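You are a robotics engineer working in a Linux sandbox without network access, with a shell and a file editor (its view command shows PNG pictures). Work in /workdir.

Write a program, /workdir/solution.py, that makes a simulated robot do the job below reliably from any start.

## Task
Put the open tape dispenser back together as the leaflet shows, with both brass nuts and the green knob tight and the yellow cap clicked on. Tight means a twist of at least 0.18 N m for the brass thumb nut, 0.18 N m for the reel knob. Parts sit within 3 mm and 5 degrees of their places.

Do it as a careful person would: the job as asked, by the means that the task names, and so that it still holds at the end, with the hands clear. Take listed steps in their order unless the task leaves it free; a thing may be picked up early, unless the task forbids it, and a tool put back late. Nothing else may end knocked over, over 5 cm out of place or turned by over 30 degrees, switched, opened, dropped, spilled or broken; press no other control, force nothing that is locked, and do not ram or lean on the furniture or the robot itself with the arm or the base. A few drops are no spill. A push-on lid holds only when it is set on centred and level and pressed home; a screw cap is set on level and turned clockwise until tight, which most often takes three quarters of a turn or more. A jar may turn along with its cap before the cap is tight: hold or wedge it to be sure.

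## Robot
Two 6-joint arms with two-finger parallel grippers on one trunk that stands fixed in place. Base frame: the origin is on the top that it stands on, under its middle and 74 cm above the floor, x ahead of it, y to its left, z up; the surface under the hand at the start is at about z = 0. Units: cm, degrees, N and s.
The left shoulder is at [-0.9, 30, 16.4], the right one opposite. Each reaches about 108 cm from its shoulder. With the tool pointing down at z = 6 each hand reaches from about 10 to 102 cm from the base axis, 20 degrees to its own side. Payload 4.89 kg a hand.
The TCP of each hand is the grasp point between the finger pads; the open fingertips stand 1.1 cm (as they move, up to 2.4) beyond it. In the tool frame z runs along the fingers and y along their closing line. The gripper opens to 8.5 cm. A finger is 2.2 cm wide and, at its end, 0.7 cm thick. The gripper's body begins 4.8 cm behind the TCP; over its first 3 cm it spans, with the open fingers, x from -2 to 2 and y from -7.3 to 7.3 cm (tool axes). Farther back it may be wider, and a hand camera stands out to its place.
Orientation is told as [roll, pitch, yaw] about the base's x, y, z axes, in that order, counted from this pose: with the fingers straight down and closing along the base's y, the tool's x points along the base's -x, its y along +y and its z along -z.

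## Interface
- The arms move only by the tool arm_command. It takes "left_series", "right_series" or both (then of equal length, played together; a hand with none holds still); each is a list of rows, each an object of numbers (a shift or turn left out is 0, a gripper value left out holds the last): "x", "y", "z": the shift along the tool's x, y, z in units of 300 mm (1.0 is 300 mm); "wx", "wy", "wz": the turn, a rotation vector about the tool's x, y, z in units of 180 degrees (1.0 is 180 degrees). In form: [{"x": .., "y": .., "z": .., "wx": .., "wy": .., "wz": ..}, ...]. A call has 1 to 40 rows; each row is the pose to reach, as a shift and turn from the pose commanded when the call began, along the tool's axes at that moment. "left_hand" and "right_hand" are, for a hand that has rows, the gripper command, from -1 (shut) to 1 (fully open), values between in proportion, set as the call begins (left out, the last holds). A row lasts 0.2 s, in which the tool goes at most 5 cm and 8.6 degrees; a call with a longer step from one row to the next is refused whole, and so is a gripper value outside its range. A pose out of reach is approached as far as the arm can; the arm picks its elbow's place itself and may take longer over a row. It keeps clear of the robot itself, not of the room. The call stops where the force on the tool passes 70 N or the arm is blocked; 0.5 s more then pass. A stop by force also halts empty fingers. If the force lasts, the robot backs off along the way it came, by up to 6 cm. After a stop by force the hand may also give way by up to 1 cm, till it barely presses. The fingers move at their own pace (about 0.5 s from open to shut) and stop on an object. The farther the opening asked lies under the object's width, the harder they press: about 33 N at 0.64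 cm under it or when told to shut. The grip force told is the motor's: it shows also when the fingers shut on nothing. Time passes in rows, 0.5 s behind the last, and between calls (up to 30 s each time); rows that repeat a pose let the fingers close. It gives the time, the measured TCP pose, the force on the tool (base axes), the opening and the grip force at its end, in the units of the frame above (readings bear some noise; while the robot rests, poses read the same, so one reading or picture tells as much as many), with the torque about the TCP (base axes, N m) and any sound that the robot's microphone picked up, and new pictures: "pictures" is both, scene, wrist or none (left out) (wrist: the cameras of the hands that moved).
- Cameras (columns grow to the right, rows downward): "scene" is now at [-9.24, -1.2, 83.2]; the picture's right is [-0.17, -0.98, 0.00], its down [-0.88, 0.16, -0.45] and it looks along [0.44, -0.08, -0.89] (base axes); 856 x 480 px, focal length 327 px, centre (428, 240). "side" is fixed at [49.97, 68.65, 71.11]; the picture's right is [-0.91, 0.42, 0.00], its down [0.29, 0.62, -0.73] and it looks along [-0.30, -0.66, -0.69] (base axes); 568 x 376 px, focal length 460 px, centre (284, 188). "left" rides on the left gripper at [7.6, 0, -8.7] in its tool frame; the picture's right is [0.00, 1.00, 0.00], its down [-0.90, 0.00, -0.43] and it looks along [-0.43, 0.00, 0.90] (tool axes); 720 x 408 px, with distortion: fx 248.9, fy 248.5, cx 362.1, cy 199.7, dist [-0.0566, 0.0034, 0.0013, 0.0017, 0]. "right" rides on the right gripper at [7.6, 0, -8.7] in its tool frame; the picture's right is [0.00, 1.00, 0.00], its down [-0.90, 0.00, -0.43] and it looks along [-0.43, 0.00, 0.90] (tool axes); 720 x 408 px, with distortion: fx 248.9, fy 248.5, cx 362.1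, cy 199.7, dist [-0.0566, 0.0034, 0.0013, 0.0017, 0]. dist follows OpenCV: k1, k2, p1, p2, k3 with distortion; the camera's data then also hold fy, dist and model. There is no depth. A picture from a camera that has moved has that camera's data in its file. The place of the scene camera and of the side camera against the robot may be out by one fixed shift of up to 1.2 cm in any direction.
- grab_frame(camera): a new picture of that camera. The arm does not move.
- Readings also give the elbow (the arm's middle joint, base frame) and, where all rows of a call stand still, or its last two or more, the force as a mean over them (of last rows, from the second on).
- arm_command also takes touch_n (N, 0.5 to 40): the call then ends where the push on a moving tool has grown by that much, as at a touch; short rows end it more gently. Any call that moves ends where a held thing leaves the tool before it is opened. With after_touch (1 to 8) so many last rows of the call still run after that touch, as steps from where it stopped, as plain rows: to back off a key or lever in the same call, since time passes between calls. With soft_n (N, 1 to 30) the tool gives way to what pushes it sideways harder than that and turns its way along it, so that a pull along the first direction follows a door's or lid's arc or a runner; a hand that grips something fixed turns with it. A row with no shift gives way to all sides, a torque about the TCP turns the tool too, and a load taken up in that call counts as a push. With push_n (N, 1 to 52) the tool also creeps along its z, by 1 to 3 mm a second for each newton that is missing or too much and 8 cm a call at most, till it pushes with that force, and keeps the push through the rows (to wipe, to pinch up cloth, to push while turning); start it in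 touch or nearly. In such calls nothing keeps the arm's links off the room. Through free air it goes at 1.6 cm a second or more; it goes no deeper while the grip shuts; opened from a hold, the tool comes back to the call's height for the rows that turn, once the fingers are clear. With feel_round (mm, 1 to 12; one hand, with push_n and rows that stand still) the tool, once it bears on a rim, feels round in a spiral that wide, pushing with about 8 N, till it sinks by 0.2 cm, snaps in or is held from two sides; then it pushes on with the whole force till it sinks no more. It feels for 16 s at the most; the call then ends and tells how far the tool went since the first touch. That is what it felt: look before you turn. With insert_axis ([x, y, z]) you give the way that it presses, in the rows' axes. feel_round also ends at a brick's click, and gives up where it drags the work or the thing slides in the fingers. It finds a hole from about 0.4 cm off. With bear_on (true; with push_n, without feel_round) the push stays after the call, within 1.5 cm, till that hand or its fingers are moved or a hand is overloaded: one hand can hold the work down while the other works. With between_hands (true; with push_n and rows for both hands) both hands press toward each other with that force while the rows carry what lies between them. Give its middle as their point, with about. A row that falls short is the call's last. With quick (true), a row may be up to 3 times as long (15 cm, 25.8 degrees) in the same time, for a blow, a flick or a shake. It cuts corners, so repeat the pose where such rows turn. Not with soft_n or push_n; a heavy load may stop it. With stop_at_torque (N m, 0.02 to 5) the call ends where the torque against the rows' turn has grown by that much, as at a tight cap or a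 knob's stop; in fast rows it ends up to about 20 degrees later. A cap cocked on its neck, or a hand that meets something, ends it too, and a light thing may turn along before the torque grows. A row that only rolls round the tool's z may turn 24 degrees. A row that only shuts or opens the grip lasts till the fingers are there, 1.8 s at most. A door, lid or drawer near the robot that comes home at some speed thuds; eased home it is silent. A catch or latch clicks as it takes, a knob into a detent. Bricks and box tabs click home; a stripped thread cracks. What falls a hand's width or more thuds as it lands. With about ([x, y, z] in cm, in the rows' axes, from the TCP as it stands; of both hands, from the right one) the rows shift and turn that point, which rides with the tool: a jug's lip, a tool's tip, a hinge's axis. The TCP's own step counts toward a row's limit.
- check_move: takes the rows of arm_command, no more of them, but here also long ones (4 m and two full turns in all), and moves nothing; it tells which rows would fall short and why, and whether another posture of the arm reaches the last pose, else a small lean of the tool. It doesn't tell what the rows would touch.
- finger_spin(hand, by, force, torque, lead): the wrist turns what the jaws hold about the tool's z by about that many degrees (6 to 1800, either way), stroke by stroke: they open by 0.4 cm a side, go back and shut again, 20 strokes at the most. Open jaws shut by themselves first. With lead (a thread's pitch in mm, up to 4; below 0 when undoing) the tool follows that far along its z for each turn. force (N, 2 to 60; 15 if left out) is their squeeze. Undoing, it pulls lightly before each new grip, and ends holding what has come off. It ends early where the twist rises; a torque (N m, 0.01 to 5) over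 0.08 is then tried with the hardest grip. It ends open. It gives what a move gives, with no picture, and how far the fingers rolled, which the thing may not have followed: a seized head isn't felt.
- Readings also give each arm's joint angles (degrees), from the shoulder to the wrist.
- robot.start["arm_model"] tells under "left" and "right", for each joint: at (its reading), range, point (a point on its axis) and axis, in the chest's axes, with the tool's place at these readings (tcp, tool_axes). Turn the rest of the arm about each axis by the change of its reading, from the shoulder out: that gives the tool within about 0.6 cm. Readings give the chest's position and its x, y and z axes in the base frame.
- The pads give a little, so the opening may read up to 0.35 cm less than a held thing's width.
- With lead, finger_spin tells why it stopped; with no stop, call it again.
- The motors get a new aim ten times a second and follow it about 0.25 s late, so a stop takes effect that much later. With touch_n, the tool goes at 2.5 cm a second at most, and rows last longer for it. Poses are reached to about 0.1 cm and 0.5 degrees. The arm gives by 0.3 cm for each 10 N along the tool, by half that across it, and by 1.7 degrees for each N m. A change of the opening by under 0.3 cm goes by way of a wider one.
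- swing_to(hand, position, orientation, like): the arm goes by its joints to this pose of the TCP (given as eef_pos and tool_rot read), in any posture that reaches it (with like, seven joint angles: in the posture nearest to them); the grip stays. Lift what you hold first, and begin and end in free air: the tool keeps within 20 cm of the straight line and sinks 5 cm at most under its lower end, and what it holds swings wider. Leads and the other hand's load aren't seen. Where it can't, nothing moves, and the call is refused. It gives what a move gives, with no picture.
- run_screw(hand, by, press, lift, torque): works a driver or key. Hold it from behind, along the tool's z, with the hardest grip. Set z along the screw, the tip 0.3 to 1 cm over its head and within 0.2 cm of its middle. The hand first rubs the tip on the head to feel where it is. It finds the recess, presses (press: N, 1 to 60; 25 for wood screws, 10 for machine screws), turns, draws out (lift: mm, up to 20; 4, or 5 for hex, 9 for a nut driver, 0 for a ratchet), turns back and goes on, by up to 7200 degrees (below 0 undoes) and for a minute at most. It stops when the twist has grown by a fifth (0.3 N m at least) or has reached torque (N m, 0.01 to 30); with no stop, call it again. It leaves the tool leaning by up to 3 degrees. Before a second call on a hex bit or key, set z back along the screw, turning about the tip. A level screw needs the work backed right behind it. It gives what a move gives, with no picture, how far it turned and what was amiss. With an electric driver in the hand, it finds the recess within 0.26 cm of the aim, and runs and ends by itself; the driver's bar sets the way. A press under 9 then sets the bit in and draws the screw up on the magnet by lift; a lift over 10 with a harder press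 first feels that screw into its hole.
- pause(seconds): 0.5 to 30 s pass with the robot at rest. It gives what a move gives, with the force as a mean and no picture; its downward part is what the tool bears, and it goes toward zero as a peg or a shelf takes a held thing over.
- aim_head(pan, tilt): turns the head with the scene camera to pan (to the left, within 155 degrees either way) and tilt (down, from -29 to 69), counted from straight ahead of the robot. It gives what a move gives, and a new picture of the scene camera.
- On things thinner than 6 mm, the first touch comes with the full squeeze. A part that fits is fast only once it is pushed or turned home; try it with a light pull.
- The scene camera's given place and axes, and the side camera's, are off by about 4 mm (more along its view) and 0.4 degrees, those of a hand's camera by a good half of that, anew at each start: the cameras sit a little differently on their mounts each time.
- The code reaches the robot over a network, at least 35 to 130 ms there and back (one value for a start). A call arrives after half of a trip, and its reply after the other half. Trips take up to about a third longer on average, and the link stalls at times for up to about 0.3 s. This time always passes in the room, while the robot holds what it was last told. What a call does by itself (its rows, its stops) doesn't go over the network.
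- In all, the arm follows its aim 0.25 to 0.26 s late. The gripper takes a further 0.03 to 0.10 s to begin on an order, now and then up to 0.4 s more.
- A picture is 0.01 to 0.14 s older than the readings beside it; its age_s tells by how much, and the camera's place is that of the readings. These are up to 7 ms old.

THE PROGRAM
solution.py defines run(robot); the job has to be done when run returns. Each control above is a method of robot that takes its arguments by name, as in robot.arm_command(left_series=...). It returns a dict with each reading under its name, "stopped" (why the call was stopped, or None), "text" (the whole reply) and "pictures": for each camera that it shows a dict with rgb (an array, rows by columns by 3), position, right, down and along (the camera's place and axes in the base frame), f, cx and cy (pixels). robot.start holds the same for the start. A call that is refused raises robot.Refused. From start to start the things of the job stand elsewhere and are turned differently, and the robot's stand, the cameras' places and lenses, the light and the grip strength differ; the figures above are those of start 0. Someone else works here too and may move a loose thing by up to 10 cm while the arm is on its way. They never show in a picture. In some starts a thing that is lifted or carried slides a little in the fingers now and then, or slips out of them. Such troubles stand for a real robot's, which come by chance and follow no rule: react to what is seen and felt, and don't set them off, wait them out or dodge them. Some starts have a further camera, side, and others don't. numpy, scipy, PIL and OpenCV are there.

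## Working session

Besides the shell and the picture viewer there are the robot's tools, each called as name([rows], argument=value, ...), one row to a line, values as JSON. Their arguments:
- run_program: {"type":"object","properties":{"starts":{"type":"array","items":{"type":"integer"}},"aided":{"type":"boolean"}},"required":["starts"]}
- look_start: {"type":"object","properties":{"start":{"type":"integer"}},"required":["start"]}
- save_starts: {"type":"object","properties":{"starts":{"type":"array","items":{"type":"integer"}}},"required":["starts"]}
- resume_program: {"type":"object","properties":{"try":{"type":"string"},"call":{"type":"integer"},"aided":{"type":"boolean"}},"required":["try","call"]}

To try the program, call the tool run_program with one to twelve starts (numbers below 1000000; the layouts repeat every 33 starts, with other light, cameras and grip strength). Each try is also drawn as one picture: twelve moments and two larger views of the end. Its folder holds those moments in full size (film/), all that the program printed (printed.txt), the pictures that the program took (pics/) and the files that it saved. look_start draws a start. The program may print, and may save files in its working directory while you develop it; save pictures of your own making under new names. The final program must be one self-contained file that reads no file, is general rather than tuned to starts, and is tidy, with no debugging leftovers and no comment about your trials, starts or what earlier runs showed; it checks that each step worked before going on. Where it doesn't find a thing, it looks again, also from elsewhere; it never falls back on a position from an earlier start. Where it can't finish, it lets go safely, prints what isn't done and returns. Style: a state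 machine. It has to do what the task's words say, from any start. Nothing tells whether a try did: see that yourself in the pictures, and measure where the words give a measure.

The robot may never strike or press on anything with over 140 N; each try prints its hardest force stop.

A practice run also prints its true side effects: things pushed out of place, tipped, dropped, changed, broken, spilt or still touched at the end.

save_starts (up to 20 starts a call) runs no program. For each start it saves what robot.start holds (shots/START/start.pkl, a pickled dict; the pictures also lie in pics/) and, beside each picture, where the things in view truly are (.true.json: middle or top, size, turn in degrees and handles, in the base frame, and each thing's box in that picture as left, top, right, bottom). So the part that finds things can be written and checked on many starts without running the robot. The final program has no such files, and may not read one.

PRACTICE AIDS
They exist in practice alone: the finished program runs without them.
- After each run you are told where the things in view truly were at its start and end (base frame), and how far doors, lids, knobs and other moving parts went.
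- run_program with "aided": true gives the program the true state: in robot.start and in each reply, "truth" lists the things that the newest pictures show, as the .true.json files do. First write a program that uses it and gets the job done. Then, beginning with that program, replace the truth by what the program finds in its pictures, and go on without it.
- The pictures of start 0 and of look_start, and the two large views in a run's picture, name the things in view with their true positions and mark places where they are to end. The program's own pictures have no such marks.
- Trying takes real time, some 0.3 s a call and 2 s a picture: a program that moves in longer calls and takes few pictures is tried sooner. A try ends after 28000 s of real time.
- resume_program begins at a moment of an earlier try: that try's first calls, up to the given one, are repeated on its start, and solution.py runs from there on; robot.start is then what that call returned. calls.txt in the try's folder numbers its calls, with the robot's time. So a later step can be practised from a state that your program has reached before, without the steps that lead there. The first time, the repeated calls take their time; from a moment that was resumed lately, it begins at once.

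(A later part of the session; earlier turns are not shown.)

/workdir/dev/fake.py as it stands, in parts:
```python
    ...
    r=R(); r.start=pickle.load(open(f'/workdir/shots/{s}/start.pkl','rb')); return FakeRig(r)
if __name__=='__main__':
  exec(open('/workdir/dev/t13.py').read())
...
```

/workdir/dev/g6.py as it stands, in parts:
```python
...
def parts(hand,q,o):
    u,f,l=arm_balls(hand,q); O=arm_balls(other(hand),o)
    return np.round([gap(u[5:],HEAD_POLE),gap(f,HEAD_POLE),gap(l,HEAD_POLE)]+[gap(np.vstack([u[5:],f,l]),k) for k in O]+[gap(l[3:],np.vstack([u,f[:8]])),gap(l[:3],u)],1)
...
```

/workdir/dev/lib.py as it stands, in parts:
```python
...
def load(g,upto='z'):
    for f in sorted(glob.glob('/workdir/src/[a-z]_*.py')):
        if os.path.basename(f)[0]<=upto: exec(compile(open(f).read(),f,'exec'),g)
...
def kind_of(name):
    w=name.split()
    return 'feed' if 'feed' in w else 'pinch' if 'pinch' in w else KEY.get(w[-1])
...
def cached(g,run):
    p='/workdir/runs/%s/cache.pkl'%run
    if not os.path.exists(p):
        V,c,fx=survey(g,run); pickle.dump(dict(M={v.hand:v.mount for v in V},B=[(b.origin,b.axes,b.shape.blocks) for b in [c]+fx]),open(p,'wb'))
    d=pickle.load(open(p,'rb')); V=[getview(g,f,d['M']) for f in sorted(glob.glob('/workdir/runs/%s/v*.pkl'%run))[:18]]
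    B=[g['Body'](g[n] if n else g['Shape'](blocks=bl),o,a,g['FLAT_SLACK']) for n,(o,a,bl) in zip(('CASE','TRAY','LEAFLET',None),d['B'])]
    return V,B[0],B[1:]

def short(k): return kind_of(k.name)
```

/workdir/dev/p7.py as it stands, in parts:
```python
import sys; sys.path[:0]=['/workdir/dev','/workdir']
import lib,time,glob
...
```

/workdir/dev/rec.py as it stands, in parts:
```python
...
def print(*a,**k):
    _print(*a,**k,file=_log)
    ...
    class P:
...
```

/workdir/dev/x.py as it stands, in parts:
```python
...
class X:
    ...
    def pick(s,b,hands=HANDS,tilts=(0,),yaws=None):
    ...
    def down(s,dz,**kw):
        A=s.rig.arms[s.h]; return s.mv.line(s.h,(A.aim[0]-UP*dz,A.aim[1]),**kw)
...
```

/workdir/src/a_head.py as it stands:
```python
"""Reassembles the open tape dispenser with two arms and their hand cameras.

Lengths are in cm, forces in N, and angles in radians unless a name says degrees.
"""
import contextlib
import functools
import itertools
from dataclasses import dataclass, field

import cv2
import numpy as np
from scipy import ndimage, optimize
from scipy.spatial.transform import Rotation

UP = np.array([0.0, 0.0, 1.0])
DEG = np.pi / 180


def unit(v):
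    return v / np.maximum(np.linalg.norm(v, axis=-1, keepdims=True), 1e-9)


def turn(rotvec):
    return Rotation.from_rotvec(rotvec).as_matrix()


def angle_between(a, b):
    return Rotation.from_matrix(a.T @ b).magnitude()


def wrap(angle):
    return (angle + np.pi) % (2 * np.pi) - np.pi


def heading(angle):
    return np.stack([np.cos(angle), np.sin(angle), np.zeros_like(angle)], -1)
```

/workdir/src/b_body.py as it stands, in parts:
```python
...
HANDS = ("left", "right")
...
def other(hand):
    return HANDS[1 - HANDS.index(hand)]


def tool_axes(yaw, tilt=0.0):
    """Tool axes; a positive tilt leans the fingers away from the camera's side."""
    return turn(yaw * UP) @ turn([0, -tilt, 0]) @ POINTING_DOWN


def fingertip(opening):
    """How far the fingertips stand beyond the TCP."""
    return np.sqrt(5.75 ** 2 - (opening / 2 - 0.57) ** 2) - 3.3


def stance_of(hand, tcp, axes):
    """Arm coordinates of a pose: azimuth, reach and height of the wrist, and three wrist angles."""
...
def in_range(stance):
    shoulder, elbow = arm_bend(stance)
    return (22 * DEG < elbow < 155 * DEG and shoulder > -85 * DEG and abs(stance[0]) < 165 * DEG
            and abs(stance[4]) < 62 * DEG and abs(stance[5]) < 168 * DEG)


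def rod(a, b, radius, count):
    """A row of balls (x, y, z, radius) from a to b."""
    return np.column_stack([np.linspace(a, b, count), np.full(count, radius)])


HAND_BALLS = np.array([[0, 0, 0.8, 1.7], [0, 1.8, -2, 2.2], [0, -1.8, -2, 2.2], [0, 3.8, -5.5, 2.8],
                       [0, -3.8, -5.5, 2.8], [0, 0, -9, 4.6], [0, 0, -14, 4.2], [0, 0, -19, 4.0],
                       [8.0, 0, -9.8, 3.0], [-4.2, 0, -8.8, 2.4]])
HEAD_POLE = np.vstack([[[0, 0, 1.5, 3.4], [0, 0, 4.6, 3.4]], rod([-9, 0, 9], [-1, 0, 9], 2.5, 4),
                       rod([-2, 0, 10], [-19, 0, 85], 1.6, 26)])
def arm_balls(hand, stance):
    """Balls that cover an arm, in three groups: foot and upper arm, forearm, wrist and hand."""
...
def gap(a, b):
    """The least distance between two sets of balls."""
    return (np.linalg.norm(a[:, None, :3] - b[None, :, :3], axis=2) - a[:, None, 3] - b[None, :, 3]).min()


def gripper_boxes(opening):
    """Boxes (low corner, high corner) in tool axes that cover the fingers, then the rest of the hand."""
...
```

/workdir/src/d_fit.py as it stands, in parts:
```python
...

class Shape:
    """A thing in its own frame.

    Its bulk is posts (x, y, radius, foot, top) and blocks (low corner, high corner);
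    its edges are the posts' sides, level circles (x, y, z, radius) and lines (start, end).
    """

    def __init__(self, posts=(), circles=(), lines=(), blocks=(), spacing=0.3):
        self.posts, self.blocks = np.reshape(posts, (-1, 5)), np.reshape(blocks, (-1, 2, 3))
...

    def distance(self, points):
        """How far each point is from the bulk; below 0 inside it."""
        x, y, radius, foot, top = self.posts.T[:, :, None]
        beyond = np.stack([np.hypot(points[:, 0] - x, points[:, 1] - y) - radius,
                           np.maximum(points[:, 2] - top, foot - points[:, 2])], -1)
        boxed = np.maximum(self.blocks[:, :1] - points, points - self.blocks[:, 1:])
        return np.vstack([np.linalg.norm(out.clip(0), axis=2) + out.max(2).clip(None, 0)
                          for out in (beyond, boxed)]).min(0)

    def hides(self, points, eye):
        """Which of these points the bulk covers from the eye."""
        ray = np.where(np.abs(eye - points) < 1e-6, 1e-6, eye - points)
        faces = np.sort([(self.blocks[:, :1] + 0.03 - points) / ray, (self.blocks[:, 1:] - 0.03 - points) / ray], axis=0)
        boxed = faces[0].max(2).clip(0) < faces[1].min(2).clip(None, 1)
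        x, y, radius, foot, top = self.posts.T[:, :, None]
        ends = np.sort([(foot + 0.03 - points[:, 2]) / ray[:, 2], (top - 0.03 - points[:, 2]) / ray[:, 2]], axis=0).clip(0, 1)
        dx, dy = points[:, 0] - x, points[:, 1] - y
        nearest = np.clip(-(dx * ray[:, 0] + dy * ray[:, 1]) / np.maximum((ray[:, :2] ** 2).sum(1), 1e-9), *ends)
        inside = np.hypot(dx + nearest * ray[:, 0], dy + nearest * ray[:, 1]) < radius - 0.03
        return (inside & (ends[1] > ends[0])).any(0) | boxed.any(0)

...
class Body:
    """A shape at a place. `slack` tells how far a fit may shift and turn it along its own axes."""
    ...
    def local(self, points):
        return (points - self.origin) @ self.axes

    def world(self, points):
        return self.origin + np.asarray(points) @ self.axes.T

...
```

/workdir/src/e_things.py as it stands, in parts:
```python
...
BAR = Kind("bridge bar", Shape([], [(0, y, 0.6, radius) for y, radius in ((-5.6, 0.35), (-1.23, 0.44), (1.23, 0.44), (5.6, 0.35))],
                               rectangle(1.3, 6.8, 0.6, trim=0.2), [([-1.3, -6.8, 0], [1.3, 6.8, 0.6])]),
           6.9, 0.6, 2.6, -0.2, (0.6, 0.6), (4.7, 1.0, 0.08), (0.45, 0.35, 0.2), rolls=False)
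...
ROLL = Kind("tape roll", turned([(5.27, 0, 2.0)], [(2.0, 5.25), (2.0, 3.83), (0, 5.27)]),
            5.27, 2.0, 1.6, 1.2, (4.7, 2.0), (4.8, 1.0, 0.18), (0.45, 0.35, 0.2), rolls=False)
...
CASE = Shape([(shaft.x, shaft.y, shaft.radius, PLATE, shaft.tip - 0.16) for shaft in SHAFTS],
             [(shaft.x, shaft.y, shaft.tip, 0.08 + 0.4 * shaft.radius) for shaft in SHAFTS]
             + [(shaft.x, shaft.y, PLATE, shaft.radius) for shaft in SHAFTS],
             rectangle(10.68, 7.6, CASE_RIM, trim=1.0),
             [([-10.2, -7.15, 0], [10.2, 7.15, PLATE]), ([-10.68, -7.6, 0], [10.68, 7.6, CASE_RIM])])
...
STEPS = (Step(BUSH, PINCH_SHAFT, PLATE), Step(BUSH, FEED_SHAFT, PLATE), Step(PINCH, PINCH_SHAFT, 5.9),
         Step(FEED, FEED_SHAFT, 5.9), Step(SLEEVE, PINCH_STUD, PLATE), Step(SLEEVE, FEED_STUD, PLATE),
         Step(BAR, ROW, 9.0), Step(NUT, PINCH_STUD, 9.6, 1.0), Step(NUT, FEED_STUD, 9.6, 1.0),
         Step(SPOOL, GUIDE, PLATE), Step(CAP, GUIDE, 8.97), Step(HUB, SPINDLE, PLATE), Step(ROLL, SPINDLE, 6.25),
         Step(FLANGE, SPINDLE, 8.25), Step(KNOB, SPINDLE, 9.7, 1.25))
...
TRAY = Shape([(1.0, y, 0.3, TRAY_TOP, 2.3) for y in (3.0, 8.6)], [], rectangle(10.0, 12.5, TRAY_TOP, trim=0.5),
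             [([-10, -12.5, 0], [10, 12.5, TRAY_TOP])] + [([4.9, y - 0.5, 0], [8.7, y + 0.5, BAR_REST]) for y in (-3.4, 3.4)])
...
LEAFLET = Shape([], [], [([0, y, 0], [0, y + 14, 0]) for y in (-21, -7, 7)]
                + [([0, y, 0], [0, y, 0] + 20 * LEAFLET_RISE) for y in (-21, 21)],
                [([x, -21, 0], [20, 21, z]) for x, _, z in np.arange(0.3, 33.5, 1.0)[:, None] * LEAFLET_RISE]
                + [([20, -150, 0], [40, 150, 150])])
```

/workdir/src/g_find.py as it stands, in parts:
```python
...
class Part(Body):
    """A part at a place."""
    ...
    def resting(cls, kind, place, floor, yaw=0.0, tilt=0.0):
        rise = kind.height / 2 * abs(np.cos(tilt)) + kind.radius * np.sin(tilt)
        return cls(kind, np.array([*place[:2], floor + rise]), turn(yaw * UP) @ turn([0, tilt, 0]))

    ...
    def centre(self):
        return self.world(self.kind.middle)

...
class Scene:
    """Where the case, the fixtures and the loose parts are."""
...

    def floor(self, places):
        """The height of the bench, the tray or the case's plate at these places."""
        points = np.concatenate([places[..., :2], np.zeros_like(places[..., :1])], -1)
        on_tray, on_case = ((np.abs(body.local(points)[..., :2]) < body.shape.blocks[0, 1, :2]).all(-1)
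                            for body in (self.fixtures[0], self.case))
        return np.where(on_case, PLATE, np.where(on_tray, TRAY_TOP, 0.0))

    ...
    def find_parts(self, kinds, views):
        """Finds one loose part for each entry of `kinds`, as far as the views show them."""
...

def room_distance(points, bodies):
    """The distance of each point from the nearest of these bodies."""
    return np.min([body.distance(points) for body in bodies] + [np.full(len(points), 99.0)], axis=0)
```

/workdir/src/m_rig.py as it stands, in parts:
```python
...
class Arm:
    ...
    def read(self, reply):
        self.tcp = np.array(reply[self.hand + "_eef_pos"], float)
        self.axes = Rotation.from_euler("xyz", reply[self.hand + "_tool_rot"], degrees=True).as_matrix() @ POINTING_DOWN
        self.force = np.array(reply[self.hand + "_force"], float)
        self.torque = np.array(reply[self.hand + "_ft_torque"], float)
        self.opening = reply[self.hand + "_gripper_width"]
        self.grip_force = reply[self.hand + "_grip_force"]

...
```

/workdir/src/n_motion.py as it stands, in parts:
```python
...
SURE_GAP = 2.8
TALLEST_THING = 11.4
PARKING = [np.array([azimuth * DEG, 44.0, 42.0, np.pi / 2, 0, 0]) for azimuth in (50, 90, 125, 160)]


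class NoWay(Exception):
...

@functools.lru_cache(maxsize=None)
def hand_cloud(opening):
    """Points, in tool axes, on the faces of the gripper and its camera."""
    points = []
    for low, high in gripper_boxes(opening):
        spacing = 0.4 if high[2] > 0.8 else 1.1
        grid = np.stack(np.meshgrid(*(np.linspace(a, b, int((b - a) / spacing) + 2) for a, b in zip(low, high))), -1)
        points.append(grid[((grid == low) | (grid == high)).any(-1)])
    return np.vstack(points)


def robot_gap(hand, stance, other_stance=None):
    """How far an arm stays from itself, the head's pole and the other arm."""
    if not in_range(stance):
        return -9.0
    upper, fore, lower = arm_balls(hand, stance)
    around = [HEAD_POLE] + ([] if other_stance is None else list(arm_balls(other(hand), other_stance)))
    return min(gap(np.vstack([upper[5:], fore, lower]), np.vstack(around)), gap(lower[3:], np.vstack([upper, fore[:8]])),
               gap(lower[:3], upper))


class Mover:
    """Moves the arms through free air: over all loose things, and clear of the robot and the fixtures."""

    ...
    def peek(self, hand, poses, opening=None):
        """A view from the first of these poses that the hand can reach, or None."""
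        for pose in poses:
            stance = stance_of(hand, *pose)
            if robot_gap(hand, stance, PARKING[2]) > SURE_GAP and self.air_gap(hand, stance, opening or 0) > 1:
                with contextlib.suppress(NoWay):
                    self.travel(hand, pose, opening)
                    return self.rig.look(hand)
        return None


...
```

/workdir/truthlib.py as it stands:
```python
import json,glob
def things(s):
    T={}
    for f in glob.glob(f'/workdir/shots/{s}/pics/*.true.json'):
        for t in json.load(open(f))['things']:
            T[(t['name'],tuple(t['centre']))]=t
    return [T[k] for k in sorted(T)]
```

```bash
cd /workdir && cat > src/o_plan.py <<'E'


# ---------------------------------------------------------------- choosing grips

YAWS = np.arange(0, 360, 15) * DEG
FINGER_HALF_WIDTH = 1.1
ROLL_WALL = 4.55
SPOTS = np.array([(x, y, 0.4) for x in range(16, 48, 2) for y in range(-50, 51, 2) if np.hypot(x - 6, abs(y) - 42) > 30])


class Grip:
    """How a hand holds a part: the tool's pose in the part's frame, and the opening that frees it."""

    def __init__(self, hand, part, pose, opening):
        self.hand, self.kind, self.opening = hand, part.kind, opening
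        self.tcp, self.axes = part.local(pose[0]), part.axes.T @ pose[1]

    def pose(self, part):
        """Where the tool is when the part is there."""
        return part.world(self.tcp), part.axes @ self.axes

    def part(self, tcp, axes):
        """Where the part is when the tool is there."""
        return Part(self.kind, tcp + axes @ self.axes.T @ (self.kind.middle - self.tcp), axes @ self.axes.T)

    @property
    def slant(self):
        """The tool's tilt at which the part stands upright."""
        up = self.axes[2] if self.kind.one_way else -self.axes[2] * np.sign(self.axes[2, 2])
        return np.arctan2(-up[0], -up[2])


class Planner:
    """Chooses how to take a part, and how to hold it over its shaft or set it down."""

    def __init__(self, scene):
        self.scene = scene

    def merit(self, hand, pose, opening, bodies):
        """How much room and ease a hand has at a pose; minus infinity where it does not fit."""
        stance = stance_of(hand, *pose)
        robot = min(robot_gap(hand, stance + [0, 0, rise, 0, 0, 0], PARKING[2]) for rise in (0, 12))
        if robot < 0.5:
            return -np.inf
        cloud = pose[0] + hand_cloud(round(opening, 1)) @ pose[1].T
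        arm = np.vstack(arm_balls(hand, stance)[1:])[:-len(HAND_BALLS)]
        high = cloud[np.linalg.norm(cloud - pose[0], axis=1) > 4]
        room = min(room_distance(cloud + 0.45 * UP, bodies).min(), room_distance(high, bodies).min() / 2, high[:, 2].min() / 2,
                   (np.minimum(room_distance(arm[:, :3], bodies), arm[:, 2]) - arm[:, 3]).min() / 3)
        if room < 0.15 or room_distance(cloud, bodies).min() < -0.1:
            return -np.inf
        return 5 * min(room, 0.65) + 0.5 * min(room, 1.5) + 0.3 * min(robot, 4) - 0.3 * abs(stance[5]) - 0.02 * stance[1]

    def grip_poses(self, part, yaw, tilt, offsets=(0.0,), rises=(0.0,)):
        """Tool poses at which the pads lie on a part, each with the length over which they touch it."""
        kind, axes = part.kind, tool_axes(yaw, tilt)
        floor = float(self.scene.floor(part.centre))
        line = part.world(np.linspace(0, kind.height, 21)[:, None] * UP) + (kind is ROLL) * ROLL_WALL * axes[:, 1]
        lowest = max(floor + 0.15, part.centre[2] - 1.0 if part.tipped else line[:, 2].min() + kind.hold)
        above = line[line[:, 2] > lowest]
        for offset, rise in itertools.product(offsets, rises):
            middle = above.mean(0) + offset * axes[:, 0]
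            tip = middle + axes[:, 2] * (lowest + rise + FINGER_HALF_WIDTH * abs(np.sin(tilt)) - middle[2]) / axes[2, 2]
            across, _, along = ((line - tip) @ axes).T
            yield (tip - fingertip(kind.width) * axes[:, 2], axes), kind.height * np.mean((np.abs(across) < FINGER_HALF_WIDTH) & (along < 0))

    @staticmethod
    def grip_yaws(part):
        """The tool's yaws at which the pads lie flat on a part."""
        if part.kind is BAR or part.tipped:
            along = part.axes[:, 1 if part.kind is BAR else 2]
            return np.arctan2(along[1], along[0]) + np.array([0, np.pi])
        return YAWS

    def seating(self, grip, step):
        """The merit and the turn against the case with which a held part best goes on its shaft."""
        bodies, best = [self.scene.case, *self.scene.fixtures[1:]], (-np.inf, 0.0)
        for yaw in (0, np.pi) if step.kind is BAR else YAWS - np.arctan2(grip.axes[1, 0], grip.axes[0, 0]):
            pose = grip.pose(self.scene.seated(step, yaw))
            merit = self.merit(grip.hand, pose, grip.opening, bodies)
            if step.pitch_mm:
                merit -= abs(stance_of(grip.hand, *pose)[5] - 30 * DEG)
            best = max(best, (merit, yaw))
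        return best

    def straight_grip(self, part, step):
        """The best grip from straight above with which an upright part can go on its shaft, or None."""
        if part.tilt > 8 * DEG and (part.tipped or part.kind.one_way):
            return None
        bodies, options = self.scene.bodies(part.centre, 16, part), []
        for hand in HANDS:
            picks = [(self.merit(hand, pose, part.kind.width + play, bodies) + play, Grip(hand, part, pose, part.kind.width + play))
                     for yaw in self.grip_yaws(part) for pose, _ in self.grip_poses(part, yaw, 0.0) for play in (1.4, 0.8)]
            merit, grip = max(picks, key=lambda pick: pick[0])
            if merit > -np.inf:
                options.append((merit + self.seating(grip, step)[0], grip))
        merit, grip = max(options, key=lambda option: option[0], default=(-np.inf, None))
        return grip if merit > -np.inf else None

    @staticmethod
    def resting_tilt(grip):
        """The tool's tilt for setting a held part down, and whether it will then stand."""
        kind, slant = grip.kind, grip.slant
        rights_itself = max(0.8 * (np.arctan2(kind.radius, kind.height / 2) - 25 * DEG), 0) * kind.rolls
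        tilt = np.sign(slant) * max(abs(slant) - rights_itself, min(abs(slant), 25 * DEG))
        if -53 * DEG < tilt < 41 * DEG or not kind.rolls:
            return tilt, True
        return slant - np.sign(slant) * np.pi / 2, False

    def resting_place(self, grip, near):
        """The tool's pose for setting a held part down on a free spot of the bench, or None."""
        kind, (tilt, _) = grip.kind, self.resting_tilt(grip)
        bodies = [body for body in self.scene.bodies(near.centre, np.inf, near)]
        room = room_distance(SPOTS, bodies) - kind.radius
        options = []
        for spot in SPOTS[np.argsort(np.linalg.norm(SPOTS - near.centre, axis=1) / 15 - np.minimum(room, 8))[:40:5]]:
            for yaw in YAWS[::2]:
                axes = tool_axes(yaw, tilt)
                held = grip.part(np.zeros(3), axes)
                tcp = Part.resting(kind, spot, 0, 0, held.tilt * kind.rolls).centre - held.centre
                tcp[2] += max(0, 0.1 - (tcp + hand_cloud(round(kind.width, 1)) @ axes.T)[:, 2].min())
                options.append((self.merit(grip.hand, (tcp, axes), grip.opening, bodies), (tcp, axes)))
            if max(merit for merit, _ in options) > 3:
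                break
        merit, pose = max(options, key=lambda option: option[0])
        return pose if merit > -np.inf else None

    def any_grip(self, part):
        """The best grip, at any tilt, with which a part can be brought to a free spot, standing if possible; or None."""
        bodies, options = self.scene.bodies(part.centre, 16, part), []
        tilts = np.array([0, 12, -12, 24, -24, 32, -32, 39, -40, -46, -52]) * DEG
        for yaw, tilt in itertools.product(self.grip_yaws(part)[::1 if part.tipped or part.kind is BAR else 2], tilts):
            poses = [each for each in self.grip_poses(part, yaw, tilt, (0, 0.5, -0.5), (0, 0.3)) if each[1] > 0.3]
            for hand, (pose, contact), play in itertools.product(HANDS, poses, (1.4, 0.8)):
                grip = Grip(hand, part, pose, part.kind.width + play)
                end_tilt, stands = self.resting_tilt(grip)
                if -53 * DEG < end_tilt < 41 * DEG:
                    worth = 6 * stands + 2 * min(contact, 1.2) + play - abs(tilt) - abs(end_tilt) - 0.3 * np.hypot(*grip.tcp[:2])
                    options.append((worth, grip))
        best = (-np.inf, None)
        for worth, grip in sorted(options, key=lambda option: -option[0]):
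            if worth + 4 < best[0]:
                break
            total = worth + self.merit(grip.hand, grip.pose(part), grip.opening, bodies)
            if total > best[0]:
                best = (total, grip)
        return best[1]
E
python3 - <<'E'
import re
p='/workdir/src/d_fit.py'; s=open(p).read()
s=s.replace('''    def distance(self, points):
        """How far each point is from the bulk''','''    def joined(self, part, offset):
        """This shape with another one added at an offset."""
        both = Shape(np.vstack([self.posts, part.posts + offset[[0, 1, 2, 2, 2]] * [1, 1, 0, 1, 1]]),
                     blocks=np.vstack([self.blocks, part.blocks + offset]))
        both.points, both.tangents = np.vstack([self.points, part.points + offset]), np.vstack([self.tangents, part.tangents])
        return both

    def distance(self, points):
        """How far each point is from the bulk''')
open(p,'w').write(s)
p='/workdir/src/g_find.py'; s=open(p).read()
s=s.replace('''    def floor(self, places):''','''    def seated(self, step, yaw=0.0, foot=None):
        """The part of a step on its shaft, with its foot at its seat or at another height."""
        place = [step.shaft.x, step.shaft.y, step.seat if foot is None else foot]
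        return Part(step.kind, self.case.world(place + step.kind.middle), self.case.axes @ turn(yaw * UP))

    def add_to_case(self, step):
        self.case.shape = self.case.shape.joined(step.kind.shape, np.array([step.shaft.x, step.shaft.y, step.seat]))

    def floor(self, places):''')
open(p,'w').write(s)
E
cat > dev/q1.py <<'E'
import sys; sys.path[:0]=['/workdir/dev','/workdir']
import lib,truthlib,time,json,glob
lib.load(globals(),'o')
KINDS={lib.short(s.kind):s.kind for s in STEPS}
def truth_scene(s):
    T=truthlib.things(s); U=[]
    for t in T:
        if not any(u['name']==t['name'] and np.linalg.norm(np.subtract(u['centre'],t['centre']))<.5 for u in U): U.append(t)
    c=[t for t in U if 'case' in t['name']][0]; bar=[t for t in U if 'bar' in t['name']][0]; lf=[t for t in U if 'leaflet' in t['name']]
    case=Body(CASE,[*c['centre'][:2],0],turn(c['yaw']*DEG*UP)); A=turn(bar['yaw']*DEG*UP)
    fx=[Body(TRAY,np.array([*bar['centre'][:2],0])-6.8*A[:,0],A),Body(LEAFLET,[45 if s==19 else 53,lf[0]['centre'][1] if lf else 0,0])]
    S=Scene(case,fx)
    for t in U:
        k=lib.kind_of(t['name'])
        if k in KINDS and abs(t['centre'][1])<64:
            yaw=t['yaw']*DEG
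            if t['tilt']>5: yaw+=LY
            S.parts.append(Part(KINDS[k],np.array(t['centre'],float),turn(yaw*UP)@turn([0,t['tilt']*DEG*(t['tilt']>5),0])))
    return S,lf
LY=0
if __name__=='__main__':
  for s in map(int,sys.argv[1:]):
    S,lf=truth_scene(s); P=Planner(S); out=[]; t0=time.time()
    for st in STEPS:
        c=[p for p in S.parts if p.kind is st.kind]
        if not c: out.append('NOTRUTH '+lib.short(st.kind)); S.add_to_case(st); continue
        p=c[0]; g=P.straight_grip(p,st)
        if g is None:
            g=P.any_grip(p)
            if g is None: out.append(('FAIL',lib.short(p.kind),p.centre))
            else:
                pose=g.pose(p); r=P.resting_place(g,p)
                out.append((lib.short(p.kind),p.centre.round(),round(p.tilt/DEG),g.hand[0],'t',round(np.arcsin(-pose[1][2,0])/DEG),[round(float(x)/DEG) for x in P.resting_tilt(g)],None if r is None else r[0].round()))
        elif g.opening<p.kind.width+1: out.append(('narrow',lib.short(p.kind)))
        S.parts.remove(p); S.add_to_case(st)
    print(s,round(time.time()-t0),str(out).replace('array','').replace("'",''),flush=True)
E
seq 0 32 | OMP_NUM_THREADS=1 timeout 570 xargs -n17 -P2 python3 dev/q1.py
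```

```text
0 102 [(FAIL, feed, ([45.3,  1.8,  1.2])), (narrow, flange), (knob, ([ 22., -43.,   1.]), 0, r, t, -32, [-25, 57], ([ 36., -44.,   3.]))]
17 127 [(bush, ([27., 54.,  1.]), 0, l, t, -12, [-12, 57], ([16., -6.,  3.])), (FAIL, sleeve, ([21.7, 44.6,  0.7])), (sleeve, ([31., 27.,  1.]), 90, l, t, -12, [-12, 0], ([27., -9.,  3.])), (flange, ([ 54., -17.,   1.]), 0, r, t, 32, [32, 57], ([ 39., -20.,   3.])), (narrow, knob)]
1 70 [(feed, ([16., 54.,  2.]), 0, l, t, 24, [24, 57], ([16.,  0.,  4.])), (narrow, flange), (narrow, knob)]
18 77 [(bush, ([16., 35.,  0.]), 0, r, t, 0, [0, 57], ([16., 10.,  3.])), (feed, ([18., 44.,  2.]), 0, l, t, -40, [-30, 57], ([36., 50.,  4.])), (sleeve, ([29., 42.,  1.]), 90, l, t, 39, [-51, 57], ([35., 52.,  4.])), (narrow, flange), (narrow, knob)]
2 75 [(narrow, pinch), (narrow, flange), (narrow, knob)]
19 62 [NOTRUTH cap, (narrow, flange), (narrow, knob)]
3 69 [(pinch, ([36., 48.,  1.]), 90, l, t, -40, [39, 57], ([35., 51.,  4.])), (feed, ([30., 44.,  2.]), 0, l, t, -12, [-12, 57], ([36., 50.,  4.])), (narrow, flange), (narrow, knob)]
20 72 [(spool, ([ 19., -38.,   2.]), 0, r, t, -32, [-25, 57], ([ 36., -50.,   3.])), NOTRUTH cap, (narrow, flange), (narrow, knob)]
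4 66 [(flange, ([ 27., -48.,   1.]), 0, r, t, -12, [-12, 57], ([ 36., -48.,   3.])), (narrow, knob)]
21 83 [(sleeve, ([38., 37.,  1.]), 90, l, t, -52, [38, 57], ([37., 46.,  4.])), (narrow, flange), (narrow, knob)]
5 80 [NOTRUTH bush, (pinch, ([26., 41.,  2.]), 0, l, t, -12, [-12, 57], ([ 30., -22.,   4.])), (feed, ([18., 45.,  2.]), 0, l, t, -40, [-30, 57], ([ 30., -22.,   4.])), (narrow, flange), (narrow, knob)]
22 80 [NOTRUTH bush, (narrow, flange), (narrow, knob)]
6 97 [NOTRUTH bush, (cap, ([ 32., -18.,   1.]), 0, r, t, 12, [12, 57], ([ 29., -22.,   3.])), (narrow, flange), (narrow, knob)]
```

```bash
cd /workdir && python3 - <<'E'
p='/workdir/src/d_fit.py'; s=open(p).read()
old=s[s.index('    def distance(self, points):\n        """How far each point is from the bulk'):s.index('    def hides')]
new='''    def distance(self, points):
        """How far each point is from the bulk, below 0 inside it; for far points, a lower bound."""
        x, y, radius, foot, top = self.posts.T
        corners = np.vstack([*self.blocks, np.c_[x - radius, y - radius, foot], np.c_[x + radius, y + radius, top]])
        distance = outside(np.maximum(corners.min(0) - points, points - corners.max(0)).T)
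        close = distance < 3 + 3 * (len(self.posts) > 1)
        if close.any():
            near = points[close].T[:, :, None]
            round_ones = outside([np.hypot(near[0] - x, near[1] - y) - radius, np.maximum(near[2] - top, foot - near[2])])
            square_ones = outside(np.maximum(self.blocks[:, 0].T[:, None] - near, near - self.blocks[:, 1].T[:, None]))
            distance[close] = np.hstack([round_ones, square_ones]).min(1)
        return distance

'''
new=new.replace("distance < 3 + 3 * (len(self.posts) > 1)","distance < 8")
s=s.replace(old,new)
s=s.replace('''class Shape:''','''def outside(excess):
    """The distance from a solid, given by how far a point lies beyond it in each of its directions."""
    excess = np.asarray(excess)
    return np.sqrt((np.maximum(excess, 0) ** 2).sum(0)) + np.minimum(excess.max(0), 0)


class Shape:''',1)
s=s.replace("def distance(self, points):\n        \"\"\"How far each point is from the bulk, below 0 inside it; for far points, a lower bound.","def distance(self, points, limit):\n        \"\"\"How far each point is from the bulk, below 0 inside it; beyond the limit, only a lower bound.").replace("distance < 8","distance < limit")
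s=s.replace('''    def distance(self, points):
        return self.shape.distance(self.local(points))''','''    def distance(self, points, limit=10.0):
        return self.shape.distance(self.local(points), limit)''')
open(p,'w').write(s)
p='/workdir/src/g_find.py'; s=open(p).read()
s=s.replace("def room_distance(points, bodies):","def room_distance(points, bodies, limit=10.0):").replace("[body.distance(points) for body in bodies]","[body.distance(points, limit) for body in bodies]")
open(p,'w').write(s)
p='/workdir/src/n_motion.py'; s=open(p).read()
old=s[s.index('@functools.lru_cache(maxsize=None)\ndef hand_cloud'):s.index('def robot_gap')]
s=s.replace(old,'')
open(p,'w').write(s)
p='/workdir/src/o_plan.py'; s=open(p).read()
s=s.replace('''class Grip:''','''@functools.lru_cache(maxsize=None)
def hand_clouds(opening):
    """Points, in tool axes, on the faces of the fingers' ends, and on those of the rest of the hand."""
    clouds = [], []
    for low, high in gripper_boxes(opening):
        is_end = high[2] > fingertip(opening) - 2
        counts = ((high - low) / (0.45 if is_end else 1.3)).astype(int) + 2
        grid = np.stack(np.meshgrid(*map(np.linspace, low, high, counts)), -1)
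        clouds[not is_end].append(grid[((grid == low) | (grid == high)).any(-1) & (grid[..., 2] > -14)])
    return np.vstack(clouds[0]), np.vstack(clouds[1])


def best_of(options, merit, most):
    """Of (worth, option) pairs, the best sum of worth and merit, with its option; no merit exceeds `most`."""
    best = (-np.inf, None)
    for worth, option in sorted(options, key=lambda pair: -pair[0]):
        if worth + most <= best[0]:
            break
        best = max(best, (worth + merit(option), option), key=lambda pair: pair[0])
    return best


class Grip:''')
old=s[s.index('    def merit(self'):s.index('    def grip_poses')]
new='''    @staticmethod
    def ease(hand, pose):
        """How easily an arm takes a pose; minus infinity if it cannot."""
        stance = stance_of(hand, *pose)
        if not in_range(stance):
            return -np.inf
        robot = min(robot_gap(hand, stance + [0, 0, rise, 0, 0, 0], PARKING[2]) for rise in (0, 12))
        return 0.3 * min(robot, 4) - 0.3 * abs(stance[5]) - 0.02 * stance[1] if robot > 0.5 else -np.inf

    @staticmethod
    def room(hand, pose, opening, bodies):
        """How much room a hand has at a pose, up to MOST_ROOM; minus infinity where it does not fit."""
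        ends, rest = (pose[0] + cloud @ pose[1].T for cloud in hand_clouds(round(opening, 1)))
        arm = np.vstack(arm_balls(hand, stance_of(hand, *pose))[1:])[:-7]
        room = min(room_distance(ends + 0.45 * UP, bodies, 1).min(), room_distance(rest, bodies, 2).min() / 1.5,
                   rest[:, 2].min() / 1.5, (np.minimum(room_distance(arm[:, :3], bodies), arm[:, 2]) - arm[:, 3]).min() / 2)
        if room < 0.15 or room_distance(ends, bodies, 0).min() < -0.1:
            return -np.inf
        return 5 * min(room, 0.6) + min(room, 1.0)

'''
new=new.replace("[:-7]","[:-len(HAND_BALLS)]")
s=s.replace(old,new)
s=s.replace("ROLL_WALL = 4.55\n","ROLL_WALL = 4.55\nMOST_ROOM = 4.0\n")
old=s[s.index('    def seating'):s.index('    @staticmethod\n    def resting_tilt')]
new='''    def best_grip(self, part, options):
        """Of (worth, grip) pairs, the best for which there is room, and its merit."""
        bodies = self.scene.bodies(part.centre, 16, part)
        return best_of(options, lambda grip: self.room(grip.hand, grip.pose(part), grip.opening, bodies), MOST_ROOM)

    def seating(self, grip, step):
        """The merit and the turn against the case with which a held part best goes on its shaft."""
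        bodies, options = [self.scene.case, *self.scene.fixtures[1:]], []
        for yaw in (0, np.pi) if step.kind is BAR else YAWS - np.arctan2(grip.axes[1, 0], grip.axes[0, 0]):
            pose = grip.pose(self.scene.seated(step, yaw))
            room_to_spin = -abs(stance_of(grip.hand, *pose)[5] - 30 * DEG) if step.pitch_mm else 0
            options.append((self.ease(grip.hand, pose) + room_to_spin, yaw))
        return best_of(options, lambda yaw: self.room(grip.hand, grip.pose(self.scene.seated(step, yaw)), grip.opening, bodies),
                       MOST_ROOM)

    def straight_grip(self, part, step):
        """The best grip from straight above with which an upright part can go on its shaft, or None."""
        if part.tipped or (part.kind.one_way and part.tilt > np.pi / 2):
            return None
        options = []
        for hand in HANDS:
            poses = [(self.ease(hand, pose), pose) for yaw in self.grip_yaws(part) for pose, _ in self.grip_poses(part, yaw, 0.0)]
            options.append(self.best_grip(part, [(ease + 2 * play, Grip(hand, part, pose, part.kind.width + play))
                                                 for ease, pose in poses for play in PLAYS]))
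        return best_of(options, lambda grip: self.seating(grip, step)[0], MOST_ROOM + 1)[1]

'''
s=s.replace(old,new)
s=s.replace("ROLL_WALL = 4.55\n","PLAYS = (1.4, 0.8)\nROLL_WALL = 4.55\n")
old=s[s.index('    def resting_place'):]
new='''    def resting_place(self, grip, part):
        """The tool's pose for setting a held part down on a free spot of the bench, or None."""
        kind, tilt, options = grip.kind, self.resting_tilt(grip)[0], []
        bodies = self.scene.bodies(part.centre, np.inf, part)
        worths = np.minimum(room_distance(SPOTS, bodies) - kind.radius, 7) - np.linalg.norm(SPOTS - part.centre, axis=1) / 15
        for index, yaw in itertools.product(np.argsort(-worths)[:40:5], YAWS[::2]):
            axes = tool_axes(yaw, tilt)
            held = grip.part(np.zeros(3), axes)
            tcp = Part.resting(kind, SPOTS[index], 0, 0, held.tilt * kind.rolls).centre - held.centre
            tcp[2] = max(tcp[2], 0.1 - (hand_clouds(kind.width)[0] @ axes[2]).min())
            options.append((worths[index] + self.ease(grip.hand, (tcp, axes)), (tcp, axes)))
        return best_of(options, lambda pose: self.room(grip.hand, pose, grip.opening, bodies), MOST_ROOM)[1]

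    def any_grip(self, part):
        """The best grip, at any tilt, with which a part can be brought to a free spot, standing if possible; or None."""
        options, yaws = [], self.grip_yaws(part)
        for hand, yaw, tilt in itertools.product(HANDS, yaws[::1 + (len(yaws) > 2)], TILTS):
            poses = list(self.grip_poses(part, yaw, tilt, (0, 0.5, -0.5), (0, 0.3)))
            ease = self.ease(hand, poses[0][0])
            for (pose, contact), play in itertools.product(poses * (ease > -np.inf), PLAYS):
                grip = Grip(hand, part, pose, part.kind.width + play)
                end_tilt, stands = self.resting_tilt(grip)
                if contact > 0.3 and TILTS.min() - DEG < end_tilt < TILTS.max() + 2 * DEG:
                    options.append((ease + 6 * stands + 2 * min(contact, 1.2) + play - abs(tilt) - abs(end_tilt), grip))
        return self.best_grip(part, options)[1]
'''
s=s.replace(old,new.replace("poses * (ease > -np.inf)","poses if ease > -np.inf else []"))
s=s.replace("PLAYS = ","TILTS = np.array([0, 12, -12, 24, -24, 32, -32, 39, -40, -46, -52]) * DEG\nPLAYS = ",1)
s=s.replace("if -53 * DEG < tilt < 41 * DEG or not kind.rolls:","if TILTS.min() - DEG < tilt < TILTS.max() + 2 * DEG or not kind.rolls:")
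open(p,'w').write(s)
E
sed -i 's/\[round(float(x)\/DEG) for x in P.resting_tilt(g)\]/round(P.resting_tilt(g)[0]\/DEG),bool(P.resting_tilt(g)[1])/' dev/q1.py
OMP_NUM_THREADS=1 timeout 300 python3 -m cProfile -s cumtime dev/q1.py 0 | head -30 | cut -c1-200; python3 -c "
import truthlib
for s in (0,3,17,18,21,9,26,30):
    print(s,[(t['name'],t['centre'],t['yaw'],t['tilt']) for t in truthlib.things(s) if t['tilt']>5 and 'leaf' not in t['name']])"
```

```text
0 13 [(FAIL, feed, ([45.3,  1.8,  1.2])), (knob, ([ 22., -43.,   1.]), 0, r, t, -32, -25, True, ([ 36., -44.,   3.]))]
         5507866 function calls (5487052 primitive calls) in 14.200 seconds

   Ordered by: cumulative time

   ncalls  tottime  percall  cumtime  percall filename:lineno(function)
    541/1    0.012    0.000   14.202   14.202 {built-in method builtins.exec}
        1    0.001    0.001   14.202   14.202 q1.py:1(<module>)
    66/45    0.006    0.000    8.058    0.179 o_plan.py:26(best_of)
       15    0.010    0.001    6.788    0.453 o_plan.py:120(straight_grip)
     1492    0.017    0.000    6.768    0.005 o_plan.py:64(ease)
18929/16699    0.014    0.000    6.239    0.000 {built-in method builtins.min}
     3357    0.025    0.000    6.228    0.002 o_plan.py:70(<genexpr>)
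     2238    0.054    0.000    6.203    0.003 n_motion.py:14(robot_gap)
        2    0.014    0.007    5.945    2.973 o_plan.py:154(any_grip)
     5156    0.749    0.000    5.945    0.001 b_body.py:77(arm_balls)
      696    0.045    0.000    5.489    0.008 o_plan.py:73(room)
       30    0.000    0.000    4.887    0.163 o_plan.py:105(best_grip)
      582    0.005    0.000    4.873    0.008 o_plan.py:108(<lambda>)
     2394    0.035    0.000    4.273    0.002 g_find.py:180(room_distance)
    10469    0.032    0.000    4.122    0.000 d_fit.py:93(distance)
    10469    0.925    0.000    3.909    0.000 d_fit.py:40(distance)
       21    0.000    0.000    3.169    0.151 o_plan.py:129(<lambda>)
       21    0.007    0.000    3.169    0.151 o_plan.py:110(seating)
       72    0.006    0.000    2.494    0.035 __init__.py:1(<module>)
    36094    0.215    0.000    2.470    0.000 b_body.py:65(rod)
     5156    0.348    0.000    1.857    0.000 b_body.py:39(pose_of)
    37447    0.973    0.000    1.711    0.000 function_base.py:26(linspace)
   136515    1.527    0.000    1.527    0.000 {method 'reduce' of 'numpy.ufunc' objects}
    12596    0.452    0.000    1.388    0.000 numeric.py:1556(cross)
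0 [('ribbed feed roller', [45.3, 1.8, 1.2], 90.0, 90)]
3 [('rubber pinch roller', [36.1, 47.5, 1.2], 10.0, 90)]
17 [('pillar sleeve', [21.7, 44.6, 0.7], 91.0, 90), ('pillar sleeve', [30.8, 26.9, 0.7], 4.0, 90)]
18 [('pillar sleeve', [28.8, 41.5, 0.7], -176.0, 90)]
21 [('pillar sleeve', [38.5, 37.0, 0.7], -167.0, 90)]
9 [('brass bush', [44.5, 37.8, 0.8], -27.0, 41)]
26 [('brass bush', [39.5, 8.9, 0.8], 15.0, 43)]
30 [('brass bush', [44.4, 17.4, 0.9], -52.0, 43)]
```

```bash
cd /workdir && python3 - <<'E'
p='/workdir/src/b_body.py'; s=open(p).read()
s=s.replace('''    return np.column_stack([np.linspace(a, b, count), np.full(count, radius)])''','''    a, b = np.array([[*a, radius], [*b, radius]])
    return a + (b - a) * (np.arange(count) / (count - 1))[:, None]''')
s=s.replace('''    return (np.linalg.norm(a[:, None, :3] - b[None, :, :3], axis=2) - a[:, None, 3] - b[None, :, 3]).min()''','''    return (cdist(a[:, :3], b[:, :3]) - a[:, 3:] - b[:, 3]).min()''')
open(p,'w').write(s)
p='/workdir/src/a_head.py'; s=open(p).read()
s=s.replace("from scipy import ndimage, optimize\n","from scipy import ndimage\nfrom scipy.spatial.distance import cdist\n").replace("from dataclasses import dataclass, field\n","from collections import Counter\nfrom dataclasses import dataclass\nfrom enum import Enum, auto\n").replace("import contextlib\n","import contextlib\nimport copy\n")
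s=s.replace('''    return np.stack([np.cos(angle), np.sin(angle), np.zeros_like(angle)], -1)''','''    return np.array([np.cos(angle), np.sin(angle), 0 * angle]).T''')
open(p,'w').write(s)
p='/workdir/src/o_plan.py'; s=open(p).read()
s=s.replace("robot_gap(hand, stance + [0, 0, rise, 0, 0, 0], PARKING[2])","robot_gap(hand, stance + [0, 0, rise, 0, 0, 0])")
open(p,'w').write(s)
p='/workdir/src/n_motion.py'; s=open(p).read()
s=s.replace('''def robot_gap(hand, stance, other_stance=None):
    """How far an arm stays from itself, the head's pole and the other arm."""''','''PARKED_BALLS = {hand: arm_balls(hand, PARKING[2]) for hand in HANDS}


def robot_gap(hand, stance, other_stance=None):
    """How far an arm stays from itself, the head's pole and the other arm (parked, if no stance is given)."""''')
s=s.replace('''    around = [HEAD_POLE] + ([] if other_stance is None else list(arm_balls(other(hand), other_stance)))''','''    around = [HEAD_POLE, *(PARKED_BALLS[other(hand)] if other_stance is None else arm_balls(other(hand), other_stance))]''')
s=s.replace("robot_gap(hand, stance, PARKING[2]) > SURE_GAP","robot_gap(hand, stance) > SURE_GAP")
s=s.replace('''PARKED_BALLS = {hand: arm_balls(hand, PARKING[2]) for hand in HANDS}


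''','').replace('''(50, 90, 125, 160)]
''','''(50, 90, 125, 160)]
PARKED_BALLS = {hand: arm_balls(hand, PARKING[2]) for hand in HANDS}
''')
open(p,'w').write(s)
E
cat >> dev/lib.py <<'E'
def scene(g,run):
    V,c,fx=cached(g,run); S=g['Scene'](c,fx); p='/workdir/runs/%s/parts.pkl'%run; K={short(s.kind):s.kind for s in g['STEPS']}
    if not os.path.exists(p):
        S.find_parts([s.kind for s in g['STEPS']],V[:10]); pickle.dump([(short(q.kind),q.centre,q.axes) for q in S.parts],open(p,'wb'))
    S.parts=[g['Part'](K[k],c_,a) for k,c_,a in pickle.load(open(p,'rb'))]
    return S,V
E
python3 - <<'E'
p='/workdir/dev/q1.py'; s=open(p).read()
s=s.replace("for s in map(int,sys.argv[1:]):\n    S,lf=truth_scene(s);","for s in map(int,sys.argv[1:]):\n    S=truth_scene(s)[0] if s<33 else lib.scene(globals(),'023_start%d'%s)[0];")
s=s.replace("elif g.opening","elif 0 and g.opening")
open(p,'w').write(s)
E
echo 33 36 50 51 54 42 59 63 38 40 44 52 | OMP_NUM_THREADS=1 timeout 570 xargs -n6 -P2 python3 dev/q1.py
```

```text
59 6 [(bush, ([39.,  9.,  1.]), 51, l, t, 12, 35, True, ([17.,  8.,  3.])), (flange, ([ 21., -41.,   1.]), 0, r, t, -32, -32, True, ([ 36., -35.,   3.]))]
33 7 [(feed, ([45.,  2.,  1.]), 88, l, t, -40, 38, True, ([35., 33.,  3.])), (sleeve, ([46., 30.,  2.]), 0, l, t, 24, 24, True, ([39., 33.,  4.])), (flange, ([ 33., -49.,   1.]), 0, r, t, -12, -12, True, ([ 36., -50.,   3.])), (knob, ([ 22., -43.,   1.]), 0, r, t, -32, -25, True, ([ 36., -44.,   3.]))]
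63 4 [(FAIL, bush, ([44.46 , 17.322,  0.675]))]
36 7 [(bush, ([45., 50.,  0.]), 0, l, t, 24, 24, True, ([42., 50.,  3.])), (pinch, ([36., 47.,  1.]), 91, l, t, -40, 40, True, ([35., 51.,  3.])), (feed, ([30., 44.,  2.]), 0, l, t, -12, -12, True, ([36., 50.,  4.]))]
38 6 [(pinch, ([26., 41.,  2.]), 0, l, t, -24, -24, True, ([36., 51.,  4.])), (feed, ([18., 45.,  2.]), 0, l, t, -40, -30, True, ([36., 51.,  4.]))]
50 4 [(bush, ([27., 55.,  1.]), 25, l, t, -24, -25, True, ([17., -5.,  3.])), (sleeve, ([22., 44.,  1.]), 98, l, t, -32, -24, False, ([16., -4.,  3.])), (sleeve, ([31., 27.,  1.]), 94, l, t, 0, -4, False, ([28., -6.,  3.]))]
40 4 [(cap, ([ 20., -51.,   1.]), 0, r, t, -32, -25, True, ([ 42., -18.,   3.])), (knob, ([ 25., -45.,   1.]), 0, r, t, -24, -24, True, ([ 36., -46.,   3.]))]
51 4 [(bush, ([16., 35.,  0.]), 0, r, t, 12, 12, True, ([16., 12.,  3.])), (feed, ([18., 44.,  2.]), 0, l, t, -40, -30, True, ([36., 51.,  4.])), (sleeve, ([29., 42.,  1.]), 96, l, t, -52, 32, True, ([36., 46.,  4.]))]
44 3 [(nut, ([23., 49.,  1.]), 0, l, t, -24, -24, True, ([16., 12.,  3.]))]
54 3 [(sleeve, ([38., 37.,  1.]), 92, l, t, -52, 40, True, ([37., 46.,  4.]))]
52 3 []
42 3 [(bush, ([45., 38.,  0.]), 12, l, t, -32, -25, True, ([42., 50.,  3.]))]
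```

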